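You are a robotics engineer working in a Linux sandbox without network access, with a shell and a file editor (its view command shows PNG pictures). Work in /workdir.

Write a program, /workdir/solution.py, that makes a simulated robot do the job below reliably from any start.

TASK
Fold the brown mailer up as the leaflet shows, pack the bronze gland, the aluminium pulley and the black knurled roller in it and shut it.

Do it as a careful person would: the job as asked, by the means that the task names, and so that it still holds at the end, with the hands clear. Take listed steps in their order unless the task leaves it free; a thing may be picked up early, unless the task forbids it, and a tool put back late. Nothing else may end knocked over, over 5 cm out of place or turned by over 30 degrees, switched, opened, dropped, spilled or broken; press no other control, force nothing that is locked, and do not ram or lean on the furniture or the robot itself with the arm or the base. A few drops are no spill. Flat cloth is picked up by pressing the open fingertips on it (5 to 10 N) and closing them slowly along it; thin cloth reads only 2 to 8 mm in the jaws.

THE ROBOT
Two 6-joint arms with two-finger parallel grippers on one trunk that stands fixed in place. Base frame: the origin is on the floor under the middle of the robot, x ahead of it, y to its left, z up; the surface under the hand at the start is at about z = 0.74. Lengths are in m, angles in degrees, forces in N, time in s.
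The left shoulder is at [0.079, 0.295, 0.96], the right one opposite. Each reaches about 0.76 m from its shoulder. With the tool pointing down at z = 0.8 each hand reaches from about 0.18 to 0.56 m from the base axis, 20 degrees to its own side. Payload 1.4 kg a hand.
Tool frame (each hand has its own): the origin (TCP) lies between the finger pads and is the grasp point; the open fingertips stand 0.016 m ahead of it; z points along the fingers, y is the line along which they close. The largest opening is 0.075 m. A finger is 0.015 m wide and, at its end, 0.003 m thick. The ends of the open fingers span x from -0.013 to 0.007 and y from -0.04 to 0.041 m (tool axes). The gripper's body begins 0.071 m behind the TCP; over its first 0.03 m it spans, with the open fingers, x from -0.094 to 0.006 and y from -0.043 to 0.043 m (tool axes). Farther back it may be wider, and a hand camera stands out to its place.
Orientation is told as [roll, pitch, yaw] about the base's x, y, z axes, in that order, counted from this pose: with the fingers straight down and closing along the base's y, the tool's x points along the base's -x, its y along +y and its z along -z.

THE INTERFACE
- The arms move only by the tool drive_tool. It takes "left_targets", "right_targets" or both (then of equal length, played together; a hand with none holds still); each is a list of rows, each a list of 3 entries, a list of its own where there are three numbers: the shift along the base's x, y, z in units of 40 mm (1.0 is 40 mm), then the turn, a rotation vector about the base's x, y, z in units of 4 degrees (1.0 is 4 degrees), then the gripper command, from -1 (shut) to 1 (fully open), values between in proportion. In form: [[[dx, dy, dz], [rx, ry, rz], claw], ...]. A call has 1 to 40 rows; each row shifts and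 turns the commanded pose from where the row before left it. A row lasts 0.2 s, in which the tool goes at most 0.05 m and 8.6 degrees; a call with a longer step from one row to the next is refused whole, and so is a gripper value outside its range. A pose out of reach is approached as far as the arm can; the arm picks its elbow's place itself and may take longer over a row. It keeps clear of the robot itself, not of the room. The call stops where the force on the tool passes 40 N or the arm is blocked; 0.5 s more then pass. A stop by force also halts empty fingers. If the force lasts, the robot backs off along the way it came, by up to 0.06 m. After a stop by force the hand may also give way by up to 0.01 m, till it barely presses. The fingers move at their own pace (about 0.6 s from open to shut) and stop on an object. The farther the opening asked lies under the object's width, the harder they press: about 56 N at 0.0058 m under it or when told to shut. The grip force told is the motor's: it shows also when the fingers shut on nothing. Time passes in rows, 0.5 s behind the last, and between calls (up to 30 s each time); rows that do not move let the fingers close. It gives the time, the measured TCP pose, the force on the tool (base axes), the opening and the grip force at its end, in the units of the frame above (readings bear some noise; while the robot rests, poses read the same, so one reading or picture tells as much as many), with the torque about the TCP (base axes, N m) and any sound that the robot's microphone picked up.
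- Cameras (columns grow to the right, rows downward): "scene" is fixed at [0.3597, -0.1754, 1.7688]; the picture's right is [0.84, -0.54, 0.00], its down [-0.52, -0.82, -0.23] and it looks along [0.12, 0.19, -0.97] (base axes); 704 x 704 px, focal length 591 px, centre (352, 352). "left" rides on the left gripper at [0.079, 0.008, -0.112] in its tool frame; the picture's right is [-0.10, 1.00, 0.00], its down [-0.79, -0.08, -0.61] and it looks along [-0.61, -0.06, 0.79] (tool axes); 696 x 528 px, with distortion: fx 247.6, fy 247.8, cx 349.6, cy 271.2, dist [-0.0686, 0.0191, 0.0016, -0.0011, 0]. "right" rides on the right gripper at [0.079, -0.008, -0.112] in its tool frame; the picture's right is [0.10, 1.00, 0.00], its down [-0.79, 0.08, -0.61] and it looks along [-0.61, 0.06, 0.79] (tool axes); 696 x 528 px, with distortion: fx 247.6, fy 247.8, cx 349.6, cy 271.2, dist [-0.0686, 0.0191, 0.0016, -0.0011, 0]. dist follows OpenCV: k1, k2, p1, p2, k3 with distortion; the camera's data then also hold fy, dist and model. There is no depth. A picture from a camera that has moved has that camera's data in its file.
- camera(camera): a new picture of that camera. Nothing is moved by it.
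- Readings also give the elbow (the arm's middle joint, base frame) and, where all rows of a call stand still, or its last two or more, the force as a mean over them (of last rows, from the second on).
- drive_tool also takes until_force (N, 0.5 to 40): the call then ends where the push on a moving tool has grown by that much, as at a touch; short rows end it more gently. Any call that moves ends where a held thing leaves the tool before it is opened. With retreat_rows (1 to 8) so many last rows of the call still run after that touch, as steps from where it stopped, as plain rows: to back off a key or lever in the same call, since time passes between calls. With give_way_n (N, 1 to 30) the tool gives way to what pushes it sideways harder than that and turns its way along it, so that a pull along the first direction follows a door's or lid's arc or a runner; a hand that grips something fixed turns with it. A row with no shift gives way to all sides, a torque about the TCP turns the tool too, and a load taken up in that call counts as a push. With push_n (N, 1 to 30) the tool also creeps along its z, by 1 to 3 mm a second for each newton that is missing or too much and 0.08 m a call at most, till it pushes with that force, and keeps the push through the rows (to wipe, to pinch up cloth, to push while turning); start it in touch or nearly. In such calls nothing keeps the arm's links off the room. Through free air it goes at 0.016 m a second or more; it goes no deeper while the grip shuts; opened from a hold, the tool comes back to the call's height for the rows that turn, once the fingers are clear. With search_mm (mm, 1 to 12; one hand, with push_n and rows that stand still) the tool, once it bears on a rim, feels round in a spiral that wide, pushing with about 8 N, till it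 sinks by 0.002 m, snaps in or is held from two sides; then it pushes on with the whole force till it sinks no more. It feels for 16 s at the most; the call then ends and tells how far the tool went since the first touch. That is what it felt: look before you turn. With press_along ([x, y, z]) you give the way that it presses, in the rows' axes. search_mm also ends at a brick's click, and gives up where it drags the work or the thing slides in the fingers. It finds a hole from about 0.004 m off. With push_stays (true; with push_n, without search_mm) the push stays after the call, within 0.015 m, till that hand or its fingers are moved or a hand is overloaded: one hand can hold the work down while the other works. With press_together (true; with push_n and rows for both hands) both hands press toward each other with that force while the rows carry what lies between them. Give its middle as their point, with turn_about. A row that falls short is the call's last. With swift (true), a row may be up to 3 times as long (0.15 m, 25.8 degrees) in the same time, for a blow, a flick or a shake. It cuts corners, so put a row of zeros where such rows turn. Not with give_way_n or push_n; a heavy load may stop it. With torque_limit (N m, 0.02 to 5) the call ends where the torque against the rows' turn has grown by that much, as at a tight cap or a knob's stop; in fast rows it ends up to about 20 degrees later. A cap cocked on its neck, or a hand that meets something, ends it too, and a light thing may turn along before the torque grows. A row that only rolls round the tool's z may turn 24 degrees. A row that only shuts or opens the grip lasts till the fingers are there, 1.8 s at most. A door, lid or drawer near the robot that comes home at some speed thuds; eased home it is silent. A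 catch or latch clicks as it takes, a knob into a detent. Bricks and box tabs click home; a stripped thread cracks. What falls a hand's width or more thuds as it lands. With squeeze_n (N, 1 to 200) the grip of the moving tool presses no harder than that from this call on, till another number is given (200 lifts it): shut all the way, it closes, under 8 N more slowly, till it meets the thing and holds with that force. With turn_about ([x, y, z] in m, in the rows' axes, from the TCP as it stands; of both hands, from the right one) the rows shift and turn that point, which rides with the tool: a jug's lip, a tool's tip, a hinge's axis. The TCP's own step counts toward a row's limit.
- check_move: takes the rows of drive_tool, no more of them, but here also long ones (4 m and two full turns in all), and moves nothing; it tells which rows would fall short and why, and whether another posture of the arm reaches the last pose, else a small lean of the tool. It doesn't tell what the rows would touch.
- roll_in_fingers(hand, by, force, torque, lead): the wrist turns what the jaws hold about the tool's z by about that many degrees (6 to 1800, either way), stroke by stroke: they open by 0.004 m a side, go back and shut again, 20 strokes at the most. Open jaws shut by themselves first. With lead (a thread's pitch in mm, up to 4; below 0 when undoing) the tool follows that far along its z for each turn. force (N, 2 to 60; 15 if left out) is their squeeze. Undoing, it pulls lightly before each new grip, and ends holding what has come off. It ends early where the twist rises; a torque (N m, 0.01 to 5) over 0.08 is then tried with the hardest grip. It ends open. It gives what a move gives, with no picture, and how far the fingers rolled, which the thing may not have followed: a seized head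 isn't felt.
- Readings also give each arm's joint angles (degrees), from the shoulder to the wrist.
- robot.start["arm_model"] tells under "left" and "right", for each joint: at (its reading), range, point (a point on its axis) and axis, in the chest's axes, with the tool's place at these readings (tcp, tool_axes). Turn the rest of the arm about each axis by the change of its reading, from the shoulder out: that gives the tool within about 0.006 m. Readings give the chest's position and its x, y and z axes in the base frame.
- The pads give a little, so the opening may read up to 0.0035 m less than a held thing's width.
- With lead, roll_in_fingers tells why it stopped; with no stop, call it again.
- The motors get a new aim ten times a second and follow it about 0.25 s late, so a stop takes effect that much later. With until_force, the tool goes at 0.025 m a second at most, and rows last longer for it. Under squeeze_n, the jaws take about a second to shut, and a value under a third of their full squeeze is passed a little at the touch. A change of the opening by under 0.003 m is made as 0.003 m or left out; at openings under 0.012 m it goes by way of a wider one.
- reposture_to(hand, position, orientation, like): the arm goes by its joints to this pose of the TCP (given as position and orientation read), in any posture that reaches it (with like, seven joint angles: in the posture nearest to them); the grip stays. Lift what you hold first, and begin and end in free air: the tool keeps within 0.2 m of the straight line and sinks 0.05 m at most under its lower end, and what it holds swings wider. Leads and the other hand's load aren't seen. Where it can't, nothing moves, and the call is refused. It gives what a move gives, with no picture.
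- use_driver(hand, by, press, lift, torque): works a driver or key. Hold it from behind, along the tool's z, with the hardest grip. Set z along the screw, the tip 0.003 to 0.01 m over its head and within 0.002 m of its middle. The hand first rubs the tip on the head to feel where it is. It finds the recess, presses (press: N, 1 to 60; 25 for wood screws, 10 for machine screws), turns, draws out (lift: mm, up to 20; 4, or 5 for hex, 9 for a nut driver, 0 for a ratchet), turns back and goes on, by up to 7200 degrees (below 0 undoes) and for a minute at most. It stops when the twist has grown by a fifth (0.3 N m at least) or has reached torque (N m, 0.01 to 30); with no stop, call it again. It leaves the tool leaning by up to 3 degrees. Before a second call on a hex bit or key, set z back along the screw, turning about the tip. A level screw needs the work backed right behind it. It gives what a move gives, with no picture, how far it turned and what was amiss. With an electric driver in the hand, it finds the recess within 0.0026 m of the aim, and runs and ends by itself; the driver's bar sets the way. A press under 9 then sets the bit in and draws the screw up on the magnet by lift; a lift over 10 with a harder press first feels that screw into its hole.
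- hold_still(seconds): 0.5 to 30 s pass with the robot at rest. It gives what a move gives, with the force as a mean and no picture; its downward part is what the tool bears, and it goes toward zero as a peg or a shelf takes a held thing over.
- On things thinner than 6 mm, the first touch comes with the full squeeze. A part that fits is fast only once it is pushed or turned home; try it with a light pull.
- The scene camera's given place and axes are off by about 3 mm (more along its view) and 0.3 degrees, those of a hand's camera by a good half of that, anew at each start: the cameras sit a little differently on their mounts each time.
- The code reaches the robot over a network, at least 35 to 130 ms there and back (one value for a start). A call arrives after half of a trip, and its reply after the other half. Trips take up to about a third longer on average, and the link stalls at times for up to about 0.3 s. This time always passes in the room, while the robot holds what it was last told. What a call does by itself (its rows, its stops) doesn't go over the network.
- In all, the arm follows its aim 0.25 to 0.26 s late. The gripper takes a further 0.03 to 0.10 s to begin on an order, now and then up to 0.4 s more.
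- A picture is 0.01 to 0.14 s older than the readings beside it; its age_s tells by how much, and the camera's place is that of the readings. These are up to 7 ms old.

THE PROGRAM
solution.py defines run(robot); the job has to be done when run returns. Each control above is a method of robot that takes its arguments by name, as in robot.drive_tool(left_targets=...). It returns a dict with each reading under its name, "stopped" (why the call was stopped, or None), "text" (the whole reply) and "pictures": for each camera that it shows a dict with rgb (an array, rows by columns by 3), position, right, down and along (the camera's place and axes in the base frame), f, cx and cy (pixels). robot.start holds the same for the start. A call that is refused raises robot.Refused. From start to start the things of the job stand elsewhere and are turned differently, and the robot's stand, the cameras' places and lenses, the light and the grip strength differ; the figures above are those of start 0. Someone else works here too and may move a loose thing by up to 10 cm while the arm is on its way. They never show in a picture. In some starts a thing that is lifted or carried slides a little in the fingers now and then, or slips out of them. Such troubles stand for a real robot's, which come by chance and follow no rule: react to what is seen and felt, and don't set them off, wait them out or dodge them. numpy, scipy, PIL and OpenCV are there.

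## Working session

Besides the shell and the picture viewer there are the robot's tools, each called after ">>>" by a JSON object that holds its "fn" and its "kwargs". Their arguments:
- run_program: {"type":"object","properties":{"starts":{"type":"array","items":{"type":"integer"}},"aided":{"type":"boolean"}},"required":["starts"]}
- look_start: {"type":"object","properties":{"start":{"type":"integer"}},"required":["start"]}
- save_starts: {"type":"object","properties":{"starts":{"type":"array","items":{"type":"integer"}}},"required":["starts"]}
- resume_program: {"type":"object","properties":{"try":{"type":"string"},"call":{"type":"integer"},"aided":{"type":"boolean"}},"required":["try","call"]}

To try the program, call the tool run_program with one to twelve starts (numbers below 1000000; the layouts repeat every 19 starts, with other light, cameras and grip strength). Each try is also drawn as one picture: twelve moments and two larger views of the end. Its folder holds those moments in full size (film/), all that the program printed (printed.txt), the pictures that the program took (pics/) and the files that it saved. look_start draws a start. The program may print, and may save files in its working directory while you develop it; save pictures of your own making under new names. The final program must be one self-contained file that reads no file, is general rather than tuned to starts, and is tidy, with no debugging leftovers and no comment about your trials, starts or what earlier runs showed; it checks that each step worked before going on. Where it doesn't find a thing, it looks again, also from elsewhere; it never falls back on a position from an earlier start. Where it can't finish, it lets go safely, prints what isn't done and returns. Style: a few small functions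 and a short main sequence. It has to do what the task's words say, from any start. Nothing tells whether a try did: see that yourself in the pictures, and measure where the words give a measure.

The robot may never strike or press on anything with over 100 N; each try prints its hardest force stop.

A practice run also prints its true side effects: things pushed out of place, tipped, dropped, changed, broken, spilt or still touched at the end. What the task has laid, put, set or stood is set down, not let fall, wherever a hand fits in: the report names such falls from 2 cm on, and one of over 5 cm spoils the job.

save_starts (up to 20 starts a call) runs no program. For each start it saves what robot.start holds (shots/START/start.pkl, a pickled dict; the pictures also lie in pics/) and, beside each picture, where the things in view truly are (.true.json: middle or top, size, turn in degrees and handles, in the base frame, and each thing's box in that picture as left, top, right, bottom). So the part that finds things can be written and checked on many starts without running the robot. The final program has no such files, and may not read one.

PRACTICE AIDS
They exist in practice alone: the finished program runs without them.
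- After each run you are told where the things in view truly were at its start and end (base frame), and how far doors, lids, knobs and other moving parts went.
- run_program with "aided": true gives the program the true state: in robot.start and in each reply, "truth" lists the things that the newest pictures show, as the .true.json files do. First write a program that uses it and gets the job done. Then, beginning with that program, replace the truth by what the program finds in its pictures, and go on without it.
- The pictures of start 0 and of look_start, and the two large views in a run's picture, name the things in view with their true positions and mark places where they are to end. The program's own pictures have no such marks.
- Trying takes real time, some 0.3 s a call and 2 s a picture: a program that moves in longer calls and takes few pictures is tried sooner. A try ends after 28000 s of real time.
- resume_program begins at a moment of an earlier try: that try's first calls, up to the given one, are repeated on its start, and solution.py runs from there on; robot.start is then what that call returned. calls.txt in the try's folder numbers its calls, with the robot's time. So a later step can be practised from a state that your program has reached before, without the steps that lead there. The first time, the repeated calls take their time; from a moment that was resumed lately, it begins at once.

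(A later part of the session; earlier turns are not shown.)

```bash
cd /workdir; cat src/b2_room.py src/c_arms.py src/d_rig.py
```

```text
# ---------------------------------------------------------------- the parts and the free room

Part = namedtuple("Part", "name radius rim_height is_brown")
PARTS = [Part("bronze gland", 27, 7, True), Part("aluminium pulley", 25, 17, False), Part("black knurled roller", 21, 17, False)]
COLUMN_RADIUS = 125.0
COMPASS = np.array([turn("z", angle)[:, 0] for angle in range(0, 360, 12)])


def grid(xs, ys, height=0.0):
    return np.stack([*np.meshgrid(xs, ys, indexing="ij"), np.full((len(xs), len(ys)), TABLE_Z + height)], -1)


def grid_around(centre, reach, spacing, height=0.0):
    steps = np.arange(-reach, reach + 0.01, spacing)
    return grid(centre[0] + steps, centre[1] + steps, height).reshape(-1, 3)


def part_scores(view, part, feet, span):
    """How much the picture looks like a part standing at each of some places."""
    far_side = (feet - view.pose[:3, 3]) @ COMPASS.T > 0
    rim = feet[:, None] + part.radius * COMPASS + far_side[..., None] * up(part.rim_height)
    logs = np.log(blur(view.colour, 0.7) + 0.1)
    pixels = [view.project(rim + offset * COMPASS) for offset in (-span, span, 2.5 * span)]
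    inside, outside, beyond = (sample(logs, p) for p in pixels)
    step, clutter = (np.linalg.norm(d + 2 * (d - d.mean(-1, keepdims=True)), axis=-1) for d in (inside - outside, outside - beyond))
    contrast = np.maximum(step - 0.5 * clutter, 0)
    brown = sample(view.brown, view.project(feet[:, None] + 0.8 * part.radius * COMPASS + up(part.rim_height))).mean(1)
    weakest = np.sort(contrast / (contrast + 0.15), axis=1)[:, :18]
    return weakest.mean(1) * (1 - 0.5 * np.abs(brown - part.is_brown))


def find_part(view, part, feet):
    """The place among some where the view shows a part best, and how well."""
    feet = feet[view.shows(feet + up(10))]
    if not len(feet):
        return None, 0.0
    rough = part_scores(view, part, feet, 4.0)
    near = np.vstack([grid_around(foot, 3, 1, foot[2] - TABLE_Z) for foot in feet[np.argsort(rough)[-12:]]])
    scores = part_scores(view, part, near, 2.0)
    return near[scores.argmax()], scores.max()


def find_parts(views, feet, least=0.56):
    """Where the views show parts, among some places. Each place goes to the part that fits it best."""
    sightings = [(part, *find_part(view, part, feet)) for view in views for part in PARTS]
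    found = {}
    for part, foot, score in sorted(sightings, key=lambda sighting: -sighting[2]):
        if score > least and part not in found and all(length(foot - other) > 30 for other in found.values()):
            found[part] = foot
    return found


class Room:
    """Where the table begins, and how far it is free of other things at each y."""

    def __init__(self, view, mailer, feet):
        xs, self.ys = np.arange(100, 900, 4.0), np.arange(-440, 441, 4.0)
        cells = grid(xs, self.ys)
        points = cells.reshape(-1, 3)
        red, green, blue = np.moveaxis(sample(blur(view.colour, 1.5), view.project(cells)), 2, 0)
        table = (2 * green > 0.965 * (red + blue)) & (red < 1.15 * blue)
        known = meets(view.pose[:3, 3], points, PANEL_SOLIDS @ np.linalg.inv(panel_poses(mailer)), 2).any(0)
        for foot in feet:
            known |= np.linalg.norm(points - foot, axis=1) < 40
        shown = view.shows(points).reshape(table.shape)
        other = ndimage.binary_opening(shown & ~table & ~known.reshape(table.shape), np.ones((6, 6)))
        other[xs < 480], other[-1] = False, True
        self.limits = ndimage.minimum_filter1d(xs[other.argmax(0)], 9)
        table = ndimage.binary_opening(table & shown, np.ones((5, 9)))
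        self.near_edge = xs[table.any(1).argmax()]

    def fitted(self, mailer):
        """The mailer moved along x till it is clear of the things at the back and of the robot's column."""
        x, y, z = outline(mailer).T
        behind = (interp(y, self.ys, self.limits) + 0.2 * (z - TABLE_Z) - x).min() - 18
        ahead = (np.sqrt(np.maximum(COLUMN_RADIUS ** 2 - y ** 2, 0)) - x)[np.abs(y) < COLUMN_RADIUS].max(initial=-np.inf)
        return {**mailer, "x": mailer["x"] + max(min(behind, 0), ahead)}


# ---------------------------------------------------------------- the arms

JOINTS = [0, 1, 3, 4, 5, 6]
JOINT_STIFFNESS = vec(80, 80, 80, 10, 10, 10)
ERROR_SPREAD = np.repeat([2.0, 10.0, 1.5, 0.2], [6, 3, 3, 3])
FULL_OPENING = 75.0
NOTHING = np.zeros(3)


class Aim(namedtuple("Aim", "point axes at force twist opening", defaults=(NOTHING, NOTHING, NOTHING, None))):
    """The point `at` of the tool, counted from between the fingertips, goes to `point` and pushes there."""

    def by(self, *shift):
        return self._replace(point=self.point + vec(*shift))

    def back(self, distance):
        return self.by(*(-distance * self.axes[:, 2]))

    def pushing(self, *force):
        return self._replace(force=vec(*force))

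    def opened(self, opening):
        return self._replace(opening=opening)

    def carried(self, motion):
        return self._replace(point=place(motion, self.point), axes=motion[:3, :3] @ self.axes)


def lean(side, out=0.0, back=0.0, yaw=0.0, swing=0.0):
    """Tool axes in the mailer's frame.

    The jaws close along X at yaw 0 and along Y at yaw 90. The hand then leans out to its side and back
    toward the robot, and swings its fingers round toward the lid.
    """
    return turn("z", -side * swing) @ turn("x", back) @ turn("y", side * out) @ turn("z", 90 + side * yaw) @ TOOL_DOWN


def block(xs, ys, zs):
    return [(x, y, z) for x in xs for y in ys for z in zs]


def link(start, end, radius):
    along = unit(end - start)
    across = unit(np.cross(along, (0.3, 0.5, 0.8)))
    corners = block((-radius, radius), (-radius, radius), (-radius, np.linalg.norm(end - start) + radius))
    return solid(place(pose(start, np.c_[across, np.cross(along, across), along]), corners))


class Arm:
    """One arm: its readings, what it was last told, and how its readings differ from the truth."""

    def __init__(self, name, start):
        model = start["arm_model"][name]
        self.name = name
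        self.pivots, self.axes, self.zero = (np.array(model[key])[JOINTS] for key in ("point", "axis", "at"))
        self.tool = pose(1000 * np.array(model["tcp"]), np.array(model["tool_axes"]).T) @ pose(up(TIP))
        self.chest = pose(1000 * np.array(start["chest position"]))
        self.errors, self.sightings, self.loaded = np.zeros(15), [], False
        self.sag, self.sag_known = np.zeros(6), False
        self.read(start)
        self.told, self.told_opening = self.reading, min(self.opening, FULL_OPENING)

    def read(self, reply):
        axes = Rotation.from_euler("xyz", reply[f"{self.name}_orientation"], degrees=True).as_matrix() @ TOOL_DOWN
        self.reading = pose(1000 * np.array(reply[f"{self.name}_position"]), axes) @ pose(up(TIP))
        self.angles = np.array(reply[f"{self.name}_joint angles"])[JOINTS]
        self.opening = 1000 * reply[f"{self.name}_opening"]

    def chain(self, angles):
        """Points on the joints' axes, the axes, and the pose of the fingertips."""
        frame, pivots, axes = self.chest, [], []
        for pivot, axis, angle in zip(1000 * self.pivots, self.axes, angles - self.zero):
            pivots.append(place(frame, pivot))
            axes.append(frame[:3, :3] @ axis)
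            frame = frame @ about(pivot, turn(axis, angle))
        return np.array(pivots), np.array(axes), frame @ self.tool

    def jacobian(self, angles):
        pivots, axes, tip = self.chain(angles)
        return np.r_[np.cross(np.radians(axes), tip[:3, 3] - pivots).T, axes.T], tip

    def solve(self, target, angles):
        for _ in range(20):
            slope, tip = self.jacobian(angles)
            miss = difference(tip, target)
            if np.abs(miss).max() < 0.2:
                break
            change = np.linalg.solve(slope.T @ slope + 1e-3 * np.eye(6), slope.T @ miss)
            angles = angles + change * min(1, 25 / np.abs(change).max())
        return angles

    def flexed(self, angles, change):
        return self.chain(angles + change)[2] @ np.linalg.inv(self.chain(angles)[2])

    def correction(self, angles, errors):
        """From read to true poses. The errors are six joint offsets, the base's shift and the camera's mount."""
        return pose(errors[6:9]) @ self.flexed(angles, errors[:6])

    def tip(self):
        return self.correction(self.angles, self.errors) @ self.reading

    def camera(self, given, angles, errors):
        return self.correction(angles, errors) @ given @ nudged(np.eye(4), errors[9:])

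    def calibrate(self, given, seen, information):
        """Fit the errors to all sightings so far: camera poses as they were given and as they were seen."""
        spread = np.linalg.inv(information + 1e-4 * np.eye(6)) + np.diag(np.repeat([0.4, 0.12], 3) ** 2)
        self.sightings.append((given, self.angles, seen, np.linalg.cholesky(np.linalg.inv(spread)).T))

        def misses(errors):
            each = [weight @ difference(self.camera(g, angles, errors), s) for g, angles, s, weight in self.sightings]
            return np.concatenate([miss / (1 + miss @ miss / 60) ** 0.25 for miss in each] + [errors / ERROR_SPREAD])

        self.errors = least_squares(misses, self.errors, x_scale=ERROR_SPREAD, ftol=1e-4).x

    def order(self, aim, frame, angles):
        """The pose to ask for so that the soft arm holds an aim, and its joint angles there."""
        target = frame @ pose(aim.point, aim.axes) @ pose(-vec(*aim.at))
        angles = self.solve(target, angles)
        force, twist = frame[:3, :3] @ aim.force, frame[:3, :3] @ aim.twist
        slope = self.jacobian(angles)[0]
        moment = np.cross(target[:3, :3] @ vec(*aim.at), force) / 1000 + twist
        give = np.degrees((np.degrees(slope[:3].T @ force) / 1000 + slope[3:].T @ moment) / JOINT_STIFFNESS)
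        read_angles = angles - self.errors[:6]
        wanted = np.linalg.inv(self.correction(read_angles, self.errors)) @ target
        return nudged(self.flexed(read_angles, give) @ wanted, self.sag), angles

    def solids(self, from_outside):
        """Rough shapes of the hand and, for other cameras than its own, of the arm."""
        gap = self.opening / 2
        parts = [block((-6, 6), (s * gap, s * (gap + 2)), [0]) + block((-90, 6), (s * gap, s * (gap + 30)), (-71, -87))
                 for s in SIDES]
        parts += [block((-95, 8), (-58, 58), (-84, -118)), block((-74, -14), (-30, 30), (-118, -216))]
        if from_outside:
            parts.append(block((-20, 100), (-14, 14), (-120, -150)))
        solids = [solid(place(self.tip(), part), 7 if from_outside else 3) for part in parts]
        if from_outside:
            pivots, axes, _ = self.chain(self.angles)
            solids += [link(pivots[i], pivots[i + 1], 42) for i in (1, 2, 3)] + [link(pivots[4], pivots[4] + 15 * axes[4], 40)]
        return solids


# ---------------------------------------------------------------- the robot as a whole

TABLE = on_table(0, 0)
TIP_TO_TCP = pose(up(-TIP))
UNLIMITED = 200


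def in_rows(start, keys, pace):
    """Keyframes cut into steps that one row can take. Each is a dict of side -> (pose, opening)."""
    rows = []
    for key in keys:
        steps = {side: difference(start[side] @ TIP_TO_TCP, goal @ TIP_TO_TCP) for side, (goal, _) in key.items()}
        count = 1 + int(max(max(length(step[:3]) / pace, length(step[3:]) / 8) for step in steps.values()))
        for share in np.arange(1, count + 1) / count:
            rows.append({side: (nudged(start[side] @ TIP_TO_TCP, share * steps[side]) @ pose(up(TIP)), key[side][1]) for side in key})
        start = {side: goal for side, (goal, _) in key.items()}
    return rows


class Rig:
    """The robot, with what is known of its arms and cameras, of the mailer, the parts and the room.

    Aims are in the mailer's frame unless another is given.
    """

    def __init__(self, robot):
        self.robot = robot
        self.arms = {side: Arm(name, robot.start) for side, name in SIDES.items()}
        self.tables = {camera: table_colour(picture) for camera, picture in robot.start["pictures"].items()}
        self.scene = camera_pose(robot.start["pictures"]["scene"])
        self.mailer, self.views, self.room, self.feet = flat_mailer(), [], None, {}
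        self.locked, self.clicks, self.swaying = set(), 0, False

    def call(self, control, **arguments):
        try:
            reply = getattr(self.robot, control)(**arguments)
        except self.robot.Refused as refusal:
            raise Failed(f"the robot refused a move: {refusal}")
        for arm in self.arms.values():
            arm.read(reply)
        self.clicks += reply["text"].count("click")
        self.swaying = control == "drive_tool"
        return reply

    def drive(self, rows, **options):
        """Drive along rows of poses. A stop takes both arms' commands back to their readings; a harmless one is undone."""
        while rows:
            before = {side: (arm.told, arm.told_opening, arm.reading) for side, arm in self.arms.items()}
            targets = {side: [] for side in rows[0]}
            for row in rows[:40]:
                for side, (goal, opening) in row.items():
                    arm = self.arms[side]
                    step = difference(arm.told @ TIP_TO_TCP, goal @ TIP_TO_TCP).round(4)
                    targets[side].append([list(step[:3] / 40), list(step[3:] / 4), float(2 * opening / FULL_OPENING - 1)])
                    arm.told, arm.told_opening = goal, opening
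            reply = self.call("drive_tool", **{f"{SIDES[side]}_targets": targets[side] for side in targets}, **options)
            done = 40
            if reply["stopped"]:
                for side, arm in self.arms.items():
                    arm.told = arm.reading if length(difference(before[side][0], arm.told)) > 0.1 else before[side][2]
                    arm.sag_known = False
                require("held thing left" in reply["stopped"], reply["stopped"])
                done = int(re.search(r"row (\d+)", reply["stopped"])[1])
                goals = {**{side: state[:2] for side, state in before.items()}, **rows[done - 1]}
                self.drive(in_rows({side: arm.told for side, arm in self.arms.items()}, [goals], 15))
            rows = rows[done:]
        return reply

    def together(self, paths, pace=10, frame=None, **options):
        """Move hands through lists of aims, in step. The pace is in mm a row."""
        keys = [{} for _ in range(max(map(len, paths.values())))]
        for side, aims in paths.items():
            arm = self.arms[side]
            angles, opening = arm.angles, arm.told_opening
            for number, key in enumerate(keys):
                aim = aims[min(number, len(aims) - 1)]
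                goal, angles = arm.order(aim, frame_of(self.mailer) if frame is None else frame, angles)
                opening = opening if aim.opening is None else aim.opening
                key[side], arm.loaded = (goal, opening), length(aim.force) > 3
        return self.drive(in_rows({side: self.arms[side].told for side in paths}, keys, pace), **options)

    def move(self, side, *aims, **options):
        self.together({side: aims}, **options)

    def fly_together(self, paths, pace=30, frame=None, trust=0.15):
        """Move to places in free air, and learn how far the arms come to rest from their commands."""
        reply = self.together(paths, pace, frame)
        for arm in (self.arms[side] for side in paths):
            surprise = difference(arm.reading, arm.told) - arm.sag
            if "short by" in reply["text"] and length(surprise) > 8:
                arm.told = nudged(arm.reading, arm.sag)
            elif trust:
                arm.sag += surprise * (trust if arm.sag_known and length(surprise) < 14 else 0.8)
                arm.sag_known = True

    def fly(self, side, *aims, **options):
        self.fly_together({side: aims}, **options)

    def settle(self, side, aim, frame=None):
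        """Come to rest exactly at a place in free air."""
        for _ in range(4):
            self.fly(side, aim, pace=15, frame=frame, trust=0.8)
            miss = self.here(side, aim.at, frame).point - aim.point
            if length(miss[:2]) < 1.2:
                return
        require(length(miss) < 6, f"the {SIDES[side]} hand does not get to its place")

    def here(self, side, at=NOTHING, frame=None):
        """The aim that a hand holds now."""
        tip = np.linalg.inv(frame_of(self.mailer) if frame is None else frame) @ self.arms[side].tip()
        return Aim(place(tip, at), tip[:3, :3], at)

    def jaws(self, side, opening, squeeze=UNLIMITED):
        """Open or shut a hand where it stands. Returns the opening that it gets to."""
        self.drive([{side: (self.arms[side].told, opening)}] * 3, squeeze_n=squeeze)
        return self.arms[side].opening

    def wait(self, seconds):
        self.call("hold_still", seconds=seconds)

    def view(self, side=None):
        """A new picture from a hand's camera or, with no side, from the scene camera."""
        if self.swaying:
            self.wait(0.8)
        camera = SIDES.get(side, "scene")
        picture = self.robot.camera(camera=camera)["pictures"][camera]
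        hiding = [shape for other, arm in self.arms.items() for shape in arm.solids(other != side)]
        if side is None:
            return View(picture, self.tables[camera], self.scene, (1, 0.05), hiding)
        arm = self.arms[side]
        corrected = arm.camera(camera_pose(picture), arm.angles, arm.errors)
        return View(picture, self.tables[camera], corrected, (5, 1.5) if arm.loaded else (1, 0.3), hiding)

    def look(self, expected=None, doubt=12.0, drift=3.0, sides=SIDES):
        """Bring the mailer up to date. Creases that have moved are given with their likely angles. Returns it."""
        views, expected = [self.view()] + [self.view(side) for side in sides], expected or {}
        guess = {**self.mailer, **expected}
        spreads = {name: 0.01 if name in self.locked else doubt if name in expected else 2.0 for name in CREASES}
        for reach in (drift, 16.0, 55.0):
            for view in views:
                view.pose = view.given
            found = fit_mailer(views, guess, {**spreads, "x": reach, "y": reach, "yaw": 1 + reach / 4})
            if agreement(views, found)[1] > 0.62:
                self.mailer, self.views = found, views
                return found
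        raise Failed("the mailer does not look as it should")
```

```bash
cd /workdir; cat src/e_prepare.py
```

```text
# ---------------------------------------------------------------- getting ready

STATION = {"x": 392.0, "y": 0.0, "yaw": -90.0}
TABLE_TOP = grid(np.arange(200, 880, 5.0), np.arange(-570, 571, 5.0)).reshape(-1, 3)
PARKING_Y = 440.0
PRESS_SPOTS = np.array([(side * x, y, 0) for side in SIDES for x, y in (
    (210, -28), (210, 28), (131, -32), (131, 32), (120, 85), (120, -85), (112, 175), (50, 255), (60, 200), (60, 145), (60, 88), (60, 0), (60, -90))])


def from_shoulder(side, points):
    return np.asarray(points)[..., :2] - (60, -300 * side)


def reaching(side, point, tilt):
    """Tool axes over a point of the table, with the fingers tilted away from the shoulder."""
    x, y = from_shoulder(side, point)
    return turn("z", np.degrees(np.arctan2(y, x))) @ turn("y", -tilt) @ TOOL_DOWN


def stand_aside(rig, x=250, y=430, tilt=0):
    aims = {side: [Aim(vec(x, -side * y, 200), reaching(side, (x, -side * y), tilt))] for side in SIDES}
    rig.fly_together(aims, 40, TABLE)


def stand_by(rig, sides=SIDES):
    """Hands to where they are clear of the mailer and their cameras see it."""
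    rig.fly_together({side: [Aim(vec(side * 235, -20, 160), lean(side, 30, 15))] for side in sides}, 35, frame_of(STATION))


def find_blank(rig):
    for x, y in ((250, 430), (380, 480)):
        stand_aside(rig, x, y)
        view = rig.view()
        view.slack = np.repeat((4, 0.3), 3)
        mailer = search_place(view, flat_mailer(420), 260, range(0, 360, 6), 8)
        mailer, _ = refine([view], mailer, {"x": 50, "y": 50, "yaw": 20}, (10, 6, 4, 3, 2.5))
        if agreement([view], mailer)[1] > 0.62:
            rig.mailer, rig.scene = mailer, view.pose
            rig.feet = find_parts([view], TABLE_TOP)
            rig.room = Room(view, mailer, rig.feet.values())
            return
    raise Failed("the flat mailer is not to be seen")


def sight_blank(rig, side):
    """Learn from a hand's picture of the flat mailer where its camera truly is."""
    arm, view = rig.arms[side], rig.view(side)
    if len(arm.sightings) < 3:
        seeming = search_place(view, rig.mailer, 44, range(-9, 10, 3), 4)
        view.pose = frame_of(rig.mailer) @ np.linalg.inv(frame_of(seeming)) @ view.pose
    view.slack = np.repeat((12, 3), 3)
    _, information = refine([view], rig.mailer, {}, (20, 14, 9, 6, 4, 3, 2.5))
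    score, share = agreement([view], rig.mailer)
    if share > 0.65 and score > 30:
        arm.calibrate(view.reported, view.pose, information[-6:, -6:])


def calibrate(rig):
    """Show the flat mailer to both hands' cameras from postures like those of the job."""
    for arm in rig.arms.values():
        arm.sightings = []
    before = rig.look(sides=())
    for x, y, z, *attitude in ((150, 0, 160, 0, 0, 0), (130, 110, 110, 10, 25, 35), (140, -50, 100, 35, 0, 90), (140, -20, 90, 5, -12, 90),
                               (110, 40, 130, 62, 0, 90), (120, 20, 100, 0, 42, 0), (170, -10, 90, 55, 5, 0), (110, 150, 100, 55, 0, 0, 15)):
        rig.fly_together({side: [Aim(vec(side * x, y, z), lean(side, *attitude))] for side in SIDES}, 35, frame_of(STATION))
        for side in SIDES:
            sight_blank(rig, side)
    stand_by(rig)
    after = rig.look(sides=())
    require(length(difference(frame_of(before), frame_of(after))) < 2.5, "the mailer moved while it was measured")
    require(all(len(arm.sightings) >= 5 for arm in rig.arms.values()), "a hand's camera does not make out the mailer")


# ---------------------------------------------------------------- handling the parts

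def whereabouts(rig, part):
    """Where a part stands. One that is lost is looked for all over the table, from more and more places."""
    for posture in ((250, 430, 0), (330, 230, 5), (470, 400, 25), (480, 160, 30)):
        if part not in rig.feet:
            stand_aside(rig, *posture)
            rig.feet.update(find_parts([rig.view(), rig.view(LEFT), rig.view(RIGHT)], TABLE_TOP))
    require(part in rig.feet, f"the {part.name} is not to be seen")
    return rig.feet[part]


def see_again(rig, part, side, reach):
    """Look near where a part was, and note where it is now or that it is lost."""
    found = find_parts([rig.view(), rig.view(side)], grid_around(rig.feet.pop(part), reach, 4))
    if part in found:
        rig.feet[part] = found[part]
    return part in found


def side_of(foot):
    return LEFT if foot[1] > 0 else RIGHT


def tilt_for(foot):
    return interp(length(from_shoulder(side_of(foot), foot)), (380, 500, 600, 700), (0, 22, 37, 52))


def grip_at(side, foot, tilt):
    axes = reaching(side, foot, tilt)
    return Aim(vec(*(foot[:2] + 6 * axes[:2, 2]), foot[2] - TABLE_Z + 2), axes)


def holds(rig, side, part):
    return abs(rig.arms[side].opening + 2 - 2 * part.radius) < 7


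def draw_in(rig, part):
    """Take a far part between the very ends of the fingers and drag it nearer."""
    foot, side = rig.feet[part], side_of(rig.feet[part])
    outward = np.append(from_shoulder(side, foot), 0)
    grip = Aim(foot - up(TABLE_Z - 7) - unit(outward) * max(-3, length(outward) - 712), reaching(side, foot, 54))
    nearer = grip.by(*(-80 * unit(outward)))
    rig.move(side, nearer.by(0, 0, 12), grip, grip, pace=12, frame=TABLE)
    rig.jaws(side, 0, 25)
    rig.move(side, nearer, frame=TABLE)
    rig.jaws(side, FULL_OPENING)
    rig.feet[part] = foot - 80 * unit(outward)


def pick_up(rig, part, least_tilt):
    """Take a part off the table. Returns the hand's side and its tilt."""
    for _ in range(6):
        foot = whereabouts(rig, part)
        side, tilt = side_of(foot), max(tilt_for(foot), least_tilt)
        above = grip_at(side, foot, tilt).back(interp(tilt, (25, 45), (25, 110))).opened(FULL_OPENING)
        rig.fly(side, above.by(0, 0, 70), above.by(0, 0, 35), frame=TABLE)
        if not see_again(rig, part, side, 130) or length(rig.feet[part] - foot) > 20:
            continue
        if length(from_shoulder(side, foot)) > 670:
            draw_in(rig, part)
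            continue
        grip = grip_at(side, rig.feet[part], tilt)
        rig.move(side, grip.back(25).by(0, 0, 12), grip.pushing(0, 0, -1.5), pace=12, frame=TABLE)
        rig.jaws(side, 0, 55)
        if holds(rig, side, part):
            rig.move(side, grip.by(0, 0, 30), pace=15, frame=TABLE)
            return side, tilt
        rig.jaws(side, FULL_OPENING)
    raise Failed(f"the {part.name} cannot be picked up")


def parking_spot(rig, part, side):
    others = [foot for other, foot in rig.feet.items() if other != part]
    spots = [vec(x, -side * PARKING_Y, TABLE_Z) for x in (365, 455, 545)]
    return max(spots, key=lambda spot: min([length(spot - foot) for foot in others] + [76]))


def park(rig, part):
    """Set a part down at the side, out of the mailer's way and within easy reach."""
    for _ in range(4):
        foot = whereabouts(rig, part)
        if abs(foot[1]) > PARKING_Y - 35 and foot[0] > 340 and tilt_for(foot) < 30:
            return
        side, tilt = pick_up(rig, part, tilt_for(parking_spot(rig, part, side_of(foot))))
        rig.feet[part] = parking_spot(rig, part, side)
        grip = grip_at(side, rig.feet[part], tilt)
        rig.move(side, grip.by(0, 0, 30), pace=25, frame=TABLE)
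        if holds(rig, side, part):
            rig.move(side, grip.pushing(0, 0, -1), pace=4, frame=TABLE)
        rig.jaws(side, FULL_OPENING)
        rig.fly(side, grip.by(0, 0, 40), grip.by(0, 0, 100), frame=TABLE)
        see_again(rig, part, side, 40)
    raise Failed(f"the {part.name} cannot be put aside")


# ---------------------------------------------------------------- moving the mailer

def way_to(rig, goal):
    """The shift and turn that take the mailer to a goal, as far as the room allows."""
    goal, now = rig.room.fitted({**rig.mailer, **goal}), rig.mailer
    return vec(goal["x"] - now["x"], goal["y"] - now["y"], wrap(goal["yaw"] - now["yaw"]))


def arrived(way, distance=12, angle=4):
    return length(way[:2]) < distance and abs(way[2]) < angle


def frames_along(rig, way):
    stages = [{name: rig.mailer[name] + share * change for name, change in zip(("x", "y", "yaw"), way)}
              for share in np.linspace(0, 1, 2 + int(abs(way[2]) / 12))[1:]]
    return [frame_of(rig.mailer)] + [frame_of(rig.room.fitted({**rig.mailer, **stage})) for stage in stages]


def expect_at(rig, frame):
    rig.mailer = {**rig.mailer, "x": frame[0, 3], "y": frame[1, 3], "yaw": np.degrees(np.arctan2(frame[1, 0], frame[0, 0]))}


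def pressing_paths(rig, frames, press):
    """For each hand the path of the best spot to press on while the mailer goes through some frames, if there is one."""
    tracks = np.array([place(frame, PRESS_SPOTS) for frame in frames]).swapaxes(0, 1) - up(TABLE_Z - 2)
    reach = {side: np.linalg.norm(from_shoulder(side, tracks), axis=2) for side in SIDES}
    usable = {side: np.flatnonzero(((tracks[..., 0] > max(255, rig.room.near_edge + 20)) & (abs(reach[side] - 395) < 165)).all(1))
              for side in SIDES}
    pairs = [(np.linalg.norm(tracks[i, 0] - tracks[j, 0]) - 2 * max(reach[LEFT][i].max(), reach[RIGHT][j].max(), 480), i, j)
             for i in usable[LEFT] for j in usable[RIGHT] if (tracks[i, :, 1] - tracks[j, :, 1]).min() > 120]
    paths = {}
    for side, spot in zip(SIDES, max(pairs, default=())[1:]):
        axes = [turn("z", STATION["yaw"]) @ lean(side, 20, back, 90) for back in interp(reach[side][spot], (400, 560), (0, 24))]
        paths[side] = [Aim(*aim).pushing(0, 0, -press) for aim in zip(tracks[spot], axes)]
    return paths


def stroke(rig, way, press=9.0):
    """Slide the flat mailer along a way, or a part of it, under one fingertip of each hand."""
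    for share in ((1, 1, 1), (1, 1, 0.6), (0.6, 0.6, 0.3), (0.5, 0.5, 0)):
        frames = frames_along(rig, way * share)
        paths = pressing_paths(rig, frames, press)
        if paths:
            break
    require(paths, "the hands cannot reach the mailer")
    rig.fly_together({side: [path[0].pushing(0, 0, 0).by(0, 0, z).opened(0) for z in (60, 7)] for side, path in paths.items()}, 40, TABLE)
    rig.together({side: [path[0]] * 2 for side, path in paths.items()}, 10, TABLE)
    rig.together({side: [b.pushing(*(b.force + (0.35 * press + 1.5) * unit(b.point - a.point))) for a, b in zip(path, path[1:])]
                  for side, path in paths.items()}, 15, TABLE)
    rig.fly_together({side: [path[-1]] + [path[-1].pushing(0, 0, 0).by(0, 0, z) for z in (2, 70)] for side, path in paths.items()}, 25, TABLE)
    expect_at(rig, frames[-1])
    rig.look(drift=22)


def working_side(rig):
    """The side that the lid points to while the front wall is folded."""
    return RIGHT if abs(wrap(rig.mailer["yaw"] + 180)) < 90 else LEFT


def slide_sideways(rig):
    """Turn the flat mailer so that its front wall faces one of the hands."""
    stand_by(rig)
    rig.look()
    side = working_side(rig)
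    for _ in range(9):
        way = way_to(rig, {"x": STATION["x"], "y": -45.0 * side, "yaw": -90.0 - 72 * side})
        if arrived(way):
            return
        stroke(rig, vec(*(way[:2] * min(1.1, 130 / length(way[:2]))), np.clip(1.15 * way[2], -42, 42)))
    raise Failed("the mailer does not slide to its place")
```

```bash
cd /workdir; cat src/f_fold.py
```

```text
# ---------------------------------------------------------------- folding in general

ELASTIC_ANGLE = 9.5
KEPT_SHARE = 0.63
DWELL = 6.0


def fold_for(rest):
    """How far a crease has to be folded to stay at an angle once it has sprung back."""
    return ELASTIC_ANGLE + rest / KEPT_SHARE


def rest_after(fold):
    return KEPT_SHARE * (fold - ELASTIC_ANGLE)


def stages(start, end, step):
    return np.linspace(start, end, 2 + int(abs(end - start) / step))[1:]


def sweep(rig, side, arc, angles, force, most):
    """Push a finger along an arc of aims, and learn the load from how far it lags."""
    drift = np.zeros(3)
    for number, angle in enumerate([*angles] + [angles[-1]] * 3):
        aim, ahead = arc(angle), unit(arc(angle + 1).point - arc(angle - 1).point)
        drift -= ahead * (drift @ ahead)
        rig.move(side, aim.by(*drift).pushing(*(force * ahead)), pace=12)
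        lag = aim.point - rig.here(side, aim.at).point
        if number + 1 >= len(angles) and (lag @ ahead < 2.5 or force == most):
            return
        force = np.clip(force + 0.2 * lag @ ahead, 0, most)
        drift += np.clip(0.6 * (lag - ahead * (lag @ ahead)), -4, 4)


def press_over(rig, side, arc, crease, target):
    """Press the front or back wall on from 135 degrees, which bends its ears back. Returns the angle reached."""
    outward, force, angle = -PANELS[crease].hinge[1] / -54, 5.0, 135.0
    while angle < target - 1 and force < 29:
        rig.move(side, arc(angle + 3).pushing(0, -0.25 * outward * force, -force))
        _, y, z = rig.here(side).point
        angle = 183 - np.degrees(np.arctan2(z - CARD / 2, 54 - outward * y))
        force += np.clip(0.5 * (target - angle), 1.5, 5)
    rig.move(side, arc(angle).pushing(0, -0.17 * outward * force, -0.7 * force))
    return min(angle, 165)


def hold_down(rig, side, aim, force, approach=110):
    rig.fly(side, aim.by(0, 0, 2).back(approach).opened(0), aim.by(0, 0, 4), pace=25)
    rig.move(side, aim.pushing(0, 0, -force), pace=12)


def back_away(rig, side, distance):
    here = rig.here(side)
    rig.fly(side, here, here.back(distance), pace=18)


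def pinch_up(rig, side, spot, outward, squeeze, angles):
    """With one fingertip on the floor, pinch the edge of the front or back wall and roll the hand to lift it."""
    def rolled(angle, gap):
        return Aim(vec(*spot, CARD), lean(side, 0, outward * angle, 90), (0, outward * side * gap, 0))

    gap = rig.arms[side].told_opening / 2 + 2
    flat, force = rolled(-6, gap), (0, -4 * outward, -24)
    rig.fly(side, flat.by(0, 0, 50), flat.by(0, 0, 18))
    rig.settle(side, flat.by(0, 0, 10))
    rig.move(side, flat, flat.pushing(0, 0, -24), flat.pushing(*force))
    gap = rig.jaws(side, 0, squeeze) / 2 + 2
    require(gap > 25, "the fingers missed the wall's edge")
    for angle in angles:
        rig.move(side, rolled(angle, gap).pushing(*force)._replace(twist=vec(0.25 * outward, 0, 0)))
    return rolled(angles[-1], FULL_OPENING / 2 + 1)


def end_pinch(rig, side, pinch, way_out):
    rig.together({side: [pinch.pushing(0, 0, -12).opened(FULL_OPENING)]}, 40, squeeze_n=UNLIMITED)
    rig.fly(side, pinch, pinch.by(*way_out), pace=20)


# ---------------------------------------------------------------- the front and back walls

def lift_flap(rig):
    """Bend the flap up a little, so that it can be gripped."""
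    side = working_side(rig)
    for _ in range(3):
        if rig.mailer["flap"] > 16:
            return
        rig.jaws(side, FULL_OPENING)
        pinch = pinch_up(rig, side, (0, 218), 1, 15, stages(0, 48, 7))
        rig.wait(DWELL / 2)
        end_pinch(rig, side, pinch, (0, -30, 45))
        rig.look({"flap": 22})
    raise Failed("the flap does not lift")


def raise_back(rig):
    """Swing the back wall up by the flap. The flap is bent back meanwhile, which keeps the lid's crease straight."""
    side = working_side(rig)

    def arc(angle, flap, load=0.0):
        force = turn("x", angle) @ (0, load, 2 * load)
        return Aim(on_panel("flap", (side * 15, 262, 0), flap, 0, angle), lean(side, 30, max(angle + flap, 33) - 90, 90),
                   force=force, twist=vec(-0.24 * load, 0, 0))

    seen = rig.look()
    if seen["back"] > 40:
        return
    grip = arc(seen["back"], seen["flap"] + seen["lid"])
    outside = grip.by(*(turn("x", seen["back"] + seen["flap"] + seen["lid"]) @ (side * 19, 34, 0)))
    rig.fly(side, outside.by(0, 0, 70).opened(20), outside.by(0, 0, 20))
    hold_down(rig, -side, Aim(vec(0, 15, CARD), lean(-side, 38, swing=85)), 16)
    rig.settle(side, outside)
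    rig.move(side, grip)
    require(rig.jaws(side, 0, 40) > 1.0, "the fingers missed the flap")
    rig.move(side, *[arc(angle, max(32 - angle, 8), 1) for angle in stages(seen["back"], 104, 10)], pace=14)
    rig.wait(DWELL / 2)
    rig.move(side, *[arc(angle, 20) for angle in stages(104, 52, 12)], pace=18)
    rig.jaws(side, 30)
    back_away(rig, side, 60)
    back_away(rig, -side, 160)
    rig.fly(side, Aim(vec(0, 160, 235), lean(side, 20, -10, 90)), Aim(vec(0, 50, 170), lean(side, 10, -20, 90)))
    require(rig.look({"back": 50, "lid": 0, "flap": 20}, drift=6)["back"] > 40, "the back wall does not stay raised")


def fold_front(rig):
    """Fold the front wall over so far that it will stay nearly upright."""
    holder = working_side(rig)
    pusher = -holder

    def arc(angle, radius=None):
        point = (55 * pusher, -54 - (radius or interp(angle, (20, 45, 130), (51, 52, 54))), interp(angle, (20, 50), (-9, -3)))
        axes = lean(pusher, interp(angle, (20, 60, 140), (58, 55, 25)), swing=interp(angle, (20, 90, 140), (95, 100, 115)))
        return Aim(on_panel("front", point, angle), axes)

    angle = rig.look()["front"]
    wedge = Aim(vec(55 * pusher, -135, 10), arc(0).axes)
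    rig.fly(pusher, wedge.by(0, -55, 60).opened(0), wedge.by(0, -50, 15))
    if angle < 16:
        rig.jaws(holder, FULL_OPENING)
        pinch = pinch_up(rig, holder, (22 * holder, -49.5), -1, 14, (6, 12, 17, 22))
        require(rig.look({"front": 20}, 6)["front"] > 12, "the front wall did not lift")
        rig.move(pusher, wedge, arc(17), arc(23), pace=15)
        end_pinch(rig, holder, pinch, (0, 25, 35))
        angle = 23
    else:
        rig.move(pusher, wedge.by(0, 0, 0.3 * angle), arc(angle - 8), pace=15)
    hold_down(rig, holder, Aim(vec(-15 * holder, 15, CARD), lean(holder, 0, -22, 90)), 20, 35)
    target = fold_for(83)
    for _ in range(3):
        sweep(rig, pusher, arc, stages(angle, 138, 16), 5, 9)
        press_over(rig, pusher, arc, "front", target)
        rig.wait(DWELL)
        angle = 62
        rig.move(pusher, *map(arc, stages(138, angle, 20)), pace=25)
        rest = rig.look({"front": 83, **dict.fromkeys(ears("front"), -5)}, 15)["front"]
        require(rest > 50, "the finger slipped off the front wall")
        if rest > 76:
            break
        target = min(162, target + (83 - rest) / KEPT_SHARE)
    rig.fly(pusher, arc(angle, 90), Aim(vec(100 * pusher, -230, 130), lean(pusher, 30, swing=80)))
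    back_away(rig, holder, 110)
    require(rig.look({"front": rest}, 4)["front"] > 66, "the front wall does not stay up")


def ears(wall):
    return [f"{word} {wall} ear" for word in SIDES.values()]


def front_grip(side, angle, x=40, out=35):
    return Aim(on_panel("front", (side * x, -96, 0), angle), lean(side, out, 90 - angle, 90))


def grip_front(rig, side, squeeze=30, **posture):
    grip = front_grip(side, np.clip(rig.mailer["front"], 78, 98), **posture)
    rig.fly(side, grip.by(0, 0, 80).opened(36), grip.by(0, 0, 40))
    rig.settle(side, grip)
    require(rig.jaws(side, 0, squeeze) > 1.0, "the fingers missed the front wall")


def let_go_upward(rig, side, opening, height=55):
    here = rig.here(side)
    rig.move(side, here, pace=25)
    rig.jaws(side, opening)
    rig.fly(side, here.by(0, 0, height), pace=20)


def carry(rig):
    """Take the mailer by its front wall and bring it to the station, with the lid away from the robot."""
    for _ in range(4):
        way = way_to(rig, STATION)
        if arrived(way, 10, 4):
            return
        side = working_side(rig)
        grip_front(rig, side, 15, x=25, out=8)
        frames, here = frames_along(rig, way), rig.here(side)
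        rig.move(side, *[here.carried(np.linalg.inv(frames[0]) @ frame) for frame in frames[1:]], pace=20)
        expect_at(rig, frames[-1])
        let_go_upward(rig, side, 36, 70)
        stand_by(rig)
        rig.look({"front": rig.mailer["front"]}, 6, drift=12)
    raise Failed("the mailer does not follow the hand")


def fold_back(rig):
    """Fold the back wall over so far that it will stay upright."""
    def arc(angle):
        point = (-55, 54 + interp(angle, (95, 125), (110, 56)), interp(angle, (95, 125), (-8, -3)))
        axes = lean(LEFT, interp(angle, (95, 130, 170), (62, 30, 20)), interp(angle, (75, 90), (-14, 0)), interp(angle, (95, 135), (0, 80)),
                    interp(angle, (45, 75, 90, 120, 170), (5, -4, -8, -25, -10)))
        return Aim(on_panel("back", point, angle), axes, opening=0)

    def beside(angle):
        return Aim(arc(angle).point + (-110, 0, 20), lean(LEFT, 62, swing=15), opening=0)

    start = min(rig.look()["back"], 90) - 8
    hold_down(rig, RIGHT, Aim(vec(185, 0, CARD), lean(RIGHT, 35)), 20)
    rig.move(LEFT, beside(start), *map(arc, [start, *stages(start, 100, 16), 110, 120, 130, 138]), pace=20)
    target = press_over(rig, LEFT, arc, "back", fold_for(93))
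    rig.wait(DWELL + 4)
    rig.fly(LEFT, arc(target), *map(arc, stages(target, 76, 10)), beside(76), pace=25)
    back_away(rig, RIGHT, 70)
    stand_by(rig)
    require(rig.look({"back": 92, "lid": 0, "flap": 20, **dict.fromkeys(ears("back"), -30)}, drift=5)["back"] > 80, "the back wall does not stay up")


def set_back_upright(rig, side=RIGHT):
    """Nudge the back wall till it stands just short of upright, where the side walls pass both it and the wings."""
    extra = 0.0
    for _ in range(5):
        angle = rig.mailer["back"]
        if 85 < angle < 90.7:
            return
        way = np.sign(88 - angle)

        def arc(at, x=60):
            axes = lean(side, 62, swing=interp(at, (45, 100), (15, -5))) if way > 0 else lean(side, 30, 56)
            return Aim(on_panel("back", (side * x, 204, -5 * way), at), axes, opening=0)

        clear = angle - 12 * way
        rig.fly(side, arc(clear, 200), arc(clear))
        for _ in range(3):
            rig.move(side, arc(88 + way * (extra - 1.5)).pushing(0, -0.7 * way, 0), pace=8)
            rig.move(side, arc(88 - 14 * way), pace=15)
            angle = rig.look({"back": 88}, 5, sides=(-side,))["back"]
            if way * (88 - angle) < 2.5:
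                break
            extra += way * (88 - angle)
        rig.fly(side, arc(88 - 14 * way, 200))
        stand_by(rig, [side])
        extra = 0.0
    raise Failed("the back wall does not stay upright")


# ---------------------------------------------------------------- the ears

def hold_by_front(rig, side, angle):
    """Grip the front wall, stand it at an angle, draw the mailer to the station and press it down."""
    grip_front(rig, side)
    frames = frames_along(rig, way_to(rig, STATION))
    expect_at(rig, frames[-1])
    rig.move(side, front_grip(side, angle), front_grip(side, angle), front_grip(side, angle).pushing(0, 0, -14), pace=12)
    rig.look({"front": angle}, 4, drift=max(3, length(difference(frames[0], frames[-1])) / 2))


def fold_back_ear(rig, side, target):
    name, wall = f"{SIDES[side]} back ear", min(rig.mailer["back"], 90)

    def arc(angle):
        point = (side * interp(angle, (120, 170), (136, 132)), interp(angle, (0, 40, 90), (65, 67, 78)), -4)
        axes = lean(side, interp(angle, (120, 170), (60, 52)), swing=interp(angle, (0, 90, 140, 175), (0, 5, 30, 55)))
        return Aim(on_panel(name, point, angle, interp(angle, (30, 90, 140), (wall, min(wall, 89), 78))), axes)

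    way_in = ((220, 20, 100), (190, 116, 50), (113, 116, 16), (116, 88, 13))
    rig.fly(side, *[Aim(vec(side * x, y, z), arc(0).axes, opening=0) for x, y, z in way_in], pace=25, trust=0)
    sweep(rig, side, arc, stages(-45, target, 19), 2, 5)
    rig.wait(DWELL)
    rig.fly(side, *map(arc, stages(target, 75, 20)), arc(75).by(side * 50, -10, 60), pace=25)
    return rig.look({name: rest_after(target), "back": 82})[name]


def fold_front_ear(rig, side, target, opening=55):
    name, wall = f"{SIDES[side]} front ear", rig.mailer["front"]

    def arc(angle):
        axes = lean(side, 40, 0, 90, interp(angle, (0, 90), (15, 0)))
        return Aim(on_panel(name, (side * 133, -85, -4), angle, wall), axes, (0, -side * (opening / 2 + 1), 0), opening=opening)

    start = min(rig.mailer[name], 85) - 25
    rig.fly(side, arc(start).by(side * 40, 0, 100), arc(start).by(0, 0, 70), arc(start))
    sweep(rig, side, arc, stages(start, target, 22), 1.5, 5)
    rig.wait(DWELL)
    rig.fly(side, *map(arc, stages(target, 72, 20)), arc(72).by(0, 0, 70), pace=25)
    return rig.look({name: rest_after(target)})[name]


def fold_ears(rig, side):
    """Fold both ears of one side in, while the other hand holds the front wall."""
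    hold_by_front(rig, -side, 84)
    for wall, fold in (("back", fold_back_ear), ("front", fold_front_ear)):
        target = fold_for(98)
        for _ in range(3):
            if rig.mailer[f"{SIDES[side]} {wall} ear"] < 87:
                target = min(176, target + max(0, 98 - fold(rig, side, target)) / KEPT_SHARE)
        require(rig.mailer[f"{SIDES[side]} {wall} ear"] > 82, f"the {SIDES[side]} {wall} ear does not stay in")
    let_go_upward(rig, -side, 30)
    stand_by(rig)
    rig.look({"front": 84}, 4)


# ---------------------------------------------------------------- the double side walls

def side_wall(side, outer, top, inner):
    return {f"{SIDES[side]} {name}": angle for name, angle in (("outer", outer), ("top", top), ("inner", inner))}


def straddle(side, x=94, z=22):
    """The fingers on both sides of a double wall, with the palm on its top."""
    axes, palm = lean(side, 0, 46), vec(6, 0, -75)
    return Aim(vec(side * x, 32, z) + axes @ palm, axes, palm)


def lift_side_wall(rig, side):
    """Tip the mailer so that a finger gets under the flat side wall, set it down again and raise the wall."""
    def arc(angle):
        point = on_panel(f"{SIDES[side]} outer", (side * 216.3, -5, interp(angle, (20, 50), (-9, -3))), angle)
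        return Aim(point, lean(side, interp(angle, (20, 50, 90), (58, 50, 25)), interp(angle, (20, 60, 90), (0, 20, 30))))

    if f"{SIDES[-side]} inner" in rig.locked:
        rig.fly(-side, straddle(-side).by(0, -20, 70).opened(40), straddle(-side).by(0, -10, 35))
        rig.settle(-side, straddle(-side, z=28))
        rig.move(-side, straddle(-side).pushing(0, 0, -12))
        require(rig.jaws(-side, 0, 25) > 5, "the fingers missed the double wall")
        grip, tipping = straddle(-side, 95, 23), pose(up(6)) @ about((-100 * side, 0, 0), turn("y", -6 * side))
    else:
        hold_by_front(rig, -side, 90)
        grip, tipping = front_grip(-side, 90), pose(up(10)) @ about((0, 54, 0), turn("x", -9) @ turn("y", -3 * side))
    wedge = Aim(vec(side * 255, -5, 12), arc(0).axes, opening=0)
    rig.together({-side: [grip, grip.carried(tipping)], side: [wedge.by(-side * 35, -15, 140), wedge.by(side * 7, 0, 58)]}, 20)
    rig.move(side, wedge, wedge.by(-side * 35, 0, 0), pace=15)
    rig.together({-side: [grip, grip.pushing(0, 0, -13)], side: [arc(17), arc(22)]})
    require(rig.look(side_wall(side, 14, 7, 6), 6, drift=4)[f"{SIDES[side]} outer"] > 7, "the finger did not get under the side wall")
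    rig.move(side, *map(arc, (35, 50, 65, 80, 90)), pace=15)
    require(rig.look(side_wall(side, 83, 8, 7), 8)[f"{SIDES[side]} outer"] > 70, "the side wall did not come up")


def roll_side_wall(rig, side):
    """With one finger behind the raised wall, roll its inner half over the ears and down."""
    def rolling(x, z, out, push=(0, 0), opening=48):
        point = vec(side * x, interp(z, (30, 100), (28, 10)), z)
        axes = lean(side, out, interp(z, (30, 100), (46, 35)))
        return Aim(point, axes, (0, side * opening / 2, 0), vec(side * push[0], 0, push[1]), opening=opening)

    rig.move(side, *[rolling(101, 116, 25, opening=opening) for opening in (10, 20, 30, 40, 48)])
    rig.move(side, rolling(85, 112, 25, (-2.5, 0)), rolling(70, 99, 25, (-2, -2)), rolling(66, 78, 25, (-1, -4)),
             rolling(65, 68, 25, (0, -4.5)), pace=8)
    rig.move(side, rolling(56, 65, 25, (-2, -4)), rolling(54, 47, 15, (-2, -3)), pace=8)
    rig.move(side, rolling(53, 32, 8, (-2, -2)), pace=8)
    for opening in (34, 21):
        rig.jaws(side, opening)
        rig.move(side, straddle(side, 99 - opening / 2, 28), pace=8)


def seat_side_wall(rig, side):
    """Squeeze the double wall, ease the grip and press on its top till the tabs click into the floor."""
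    rig.clicks = 0
    for _ in range(3):
        rig.jaws(side, 0, 30)
        rig.move(side, straddle(side, z=27), pace=8)
        rig.jaws(side, 14)
        rig.jaws(side, 0, 10)
        for force in (12, 20, 25):
            rig.move(side, straddle(side).pushing(0, 0, -force), pace=8)
            if rig.clicks >= 2:
                return
        rig.move(side, straddle(side, z=28), pace=15)
        rig.jaws(side, 20)


def leave_side_wall(rig, side):
    rig.move(side, straddle(side, z=27), pace=25)
    rig.jaws(side, 50)
    rig.fly(side, straddle(side).by(0, -20, 78), pace=20)


def close_side(rig, side):
    """Raise one side wall, roll it in over the ears and lock it."""
    first = f"{SIDES[-side]} inner" not in rig.locked
    if first:
        set_back_upright(rig, side)
    lift_side_wall(rig, side)
    roll_side_wall(rig, side)
    seat_side_wall(rig, side)
    leave_side_wall(rig, side)
    let_go_upward(rig, -side, 30) if first else leave_side_wall(rig, -side)
    stand_by(rig)
    closed = {**side_wall(side, 90, 80, 99), f"{SIDES[side]} back ear": 90, f"{SIDES[side]} front ear": 90}
    rig.mailer = {**rig.mailer, **closed}
    seen = rig.look({**side_wall(side, 90, 80, 99), "front": 90, "back": 90}, 5, drift=5)
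    require(rig.clicks or abs(seen[f"{SIDES[side]} outer"] - 90) < 3, f"the {SIDES[side]} wall did not lock")
    rig.mailer = {**rig.mailer, **closed}
    rig.locked |= set(closed)
```

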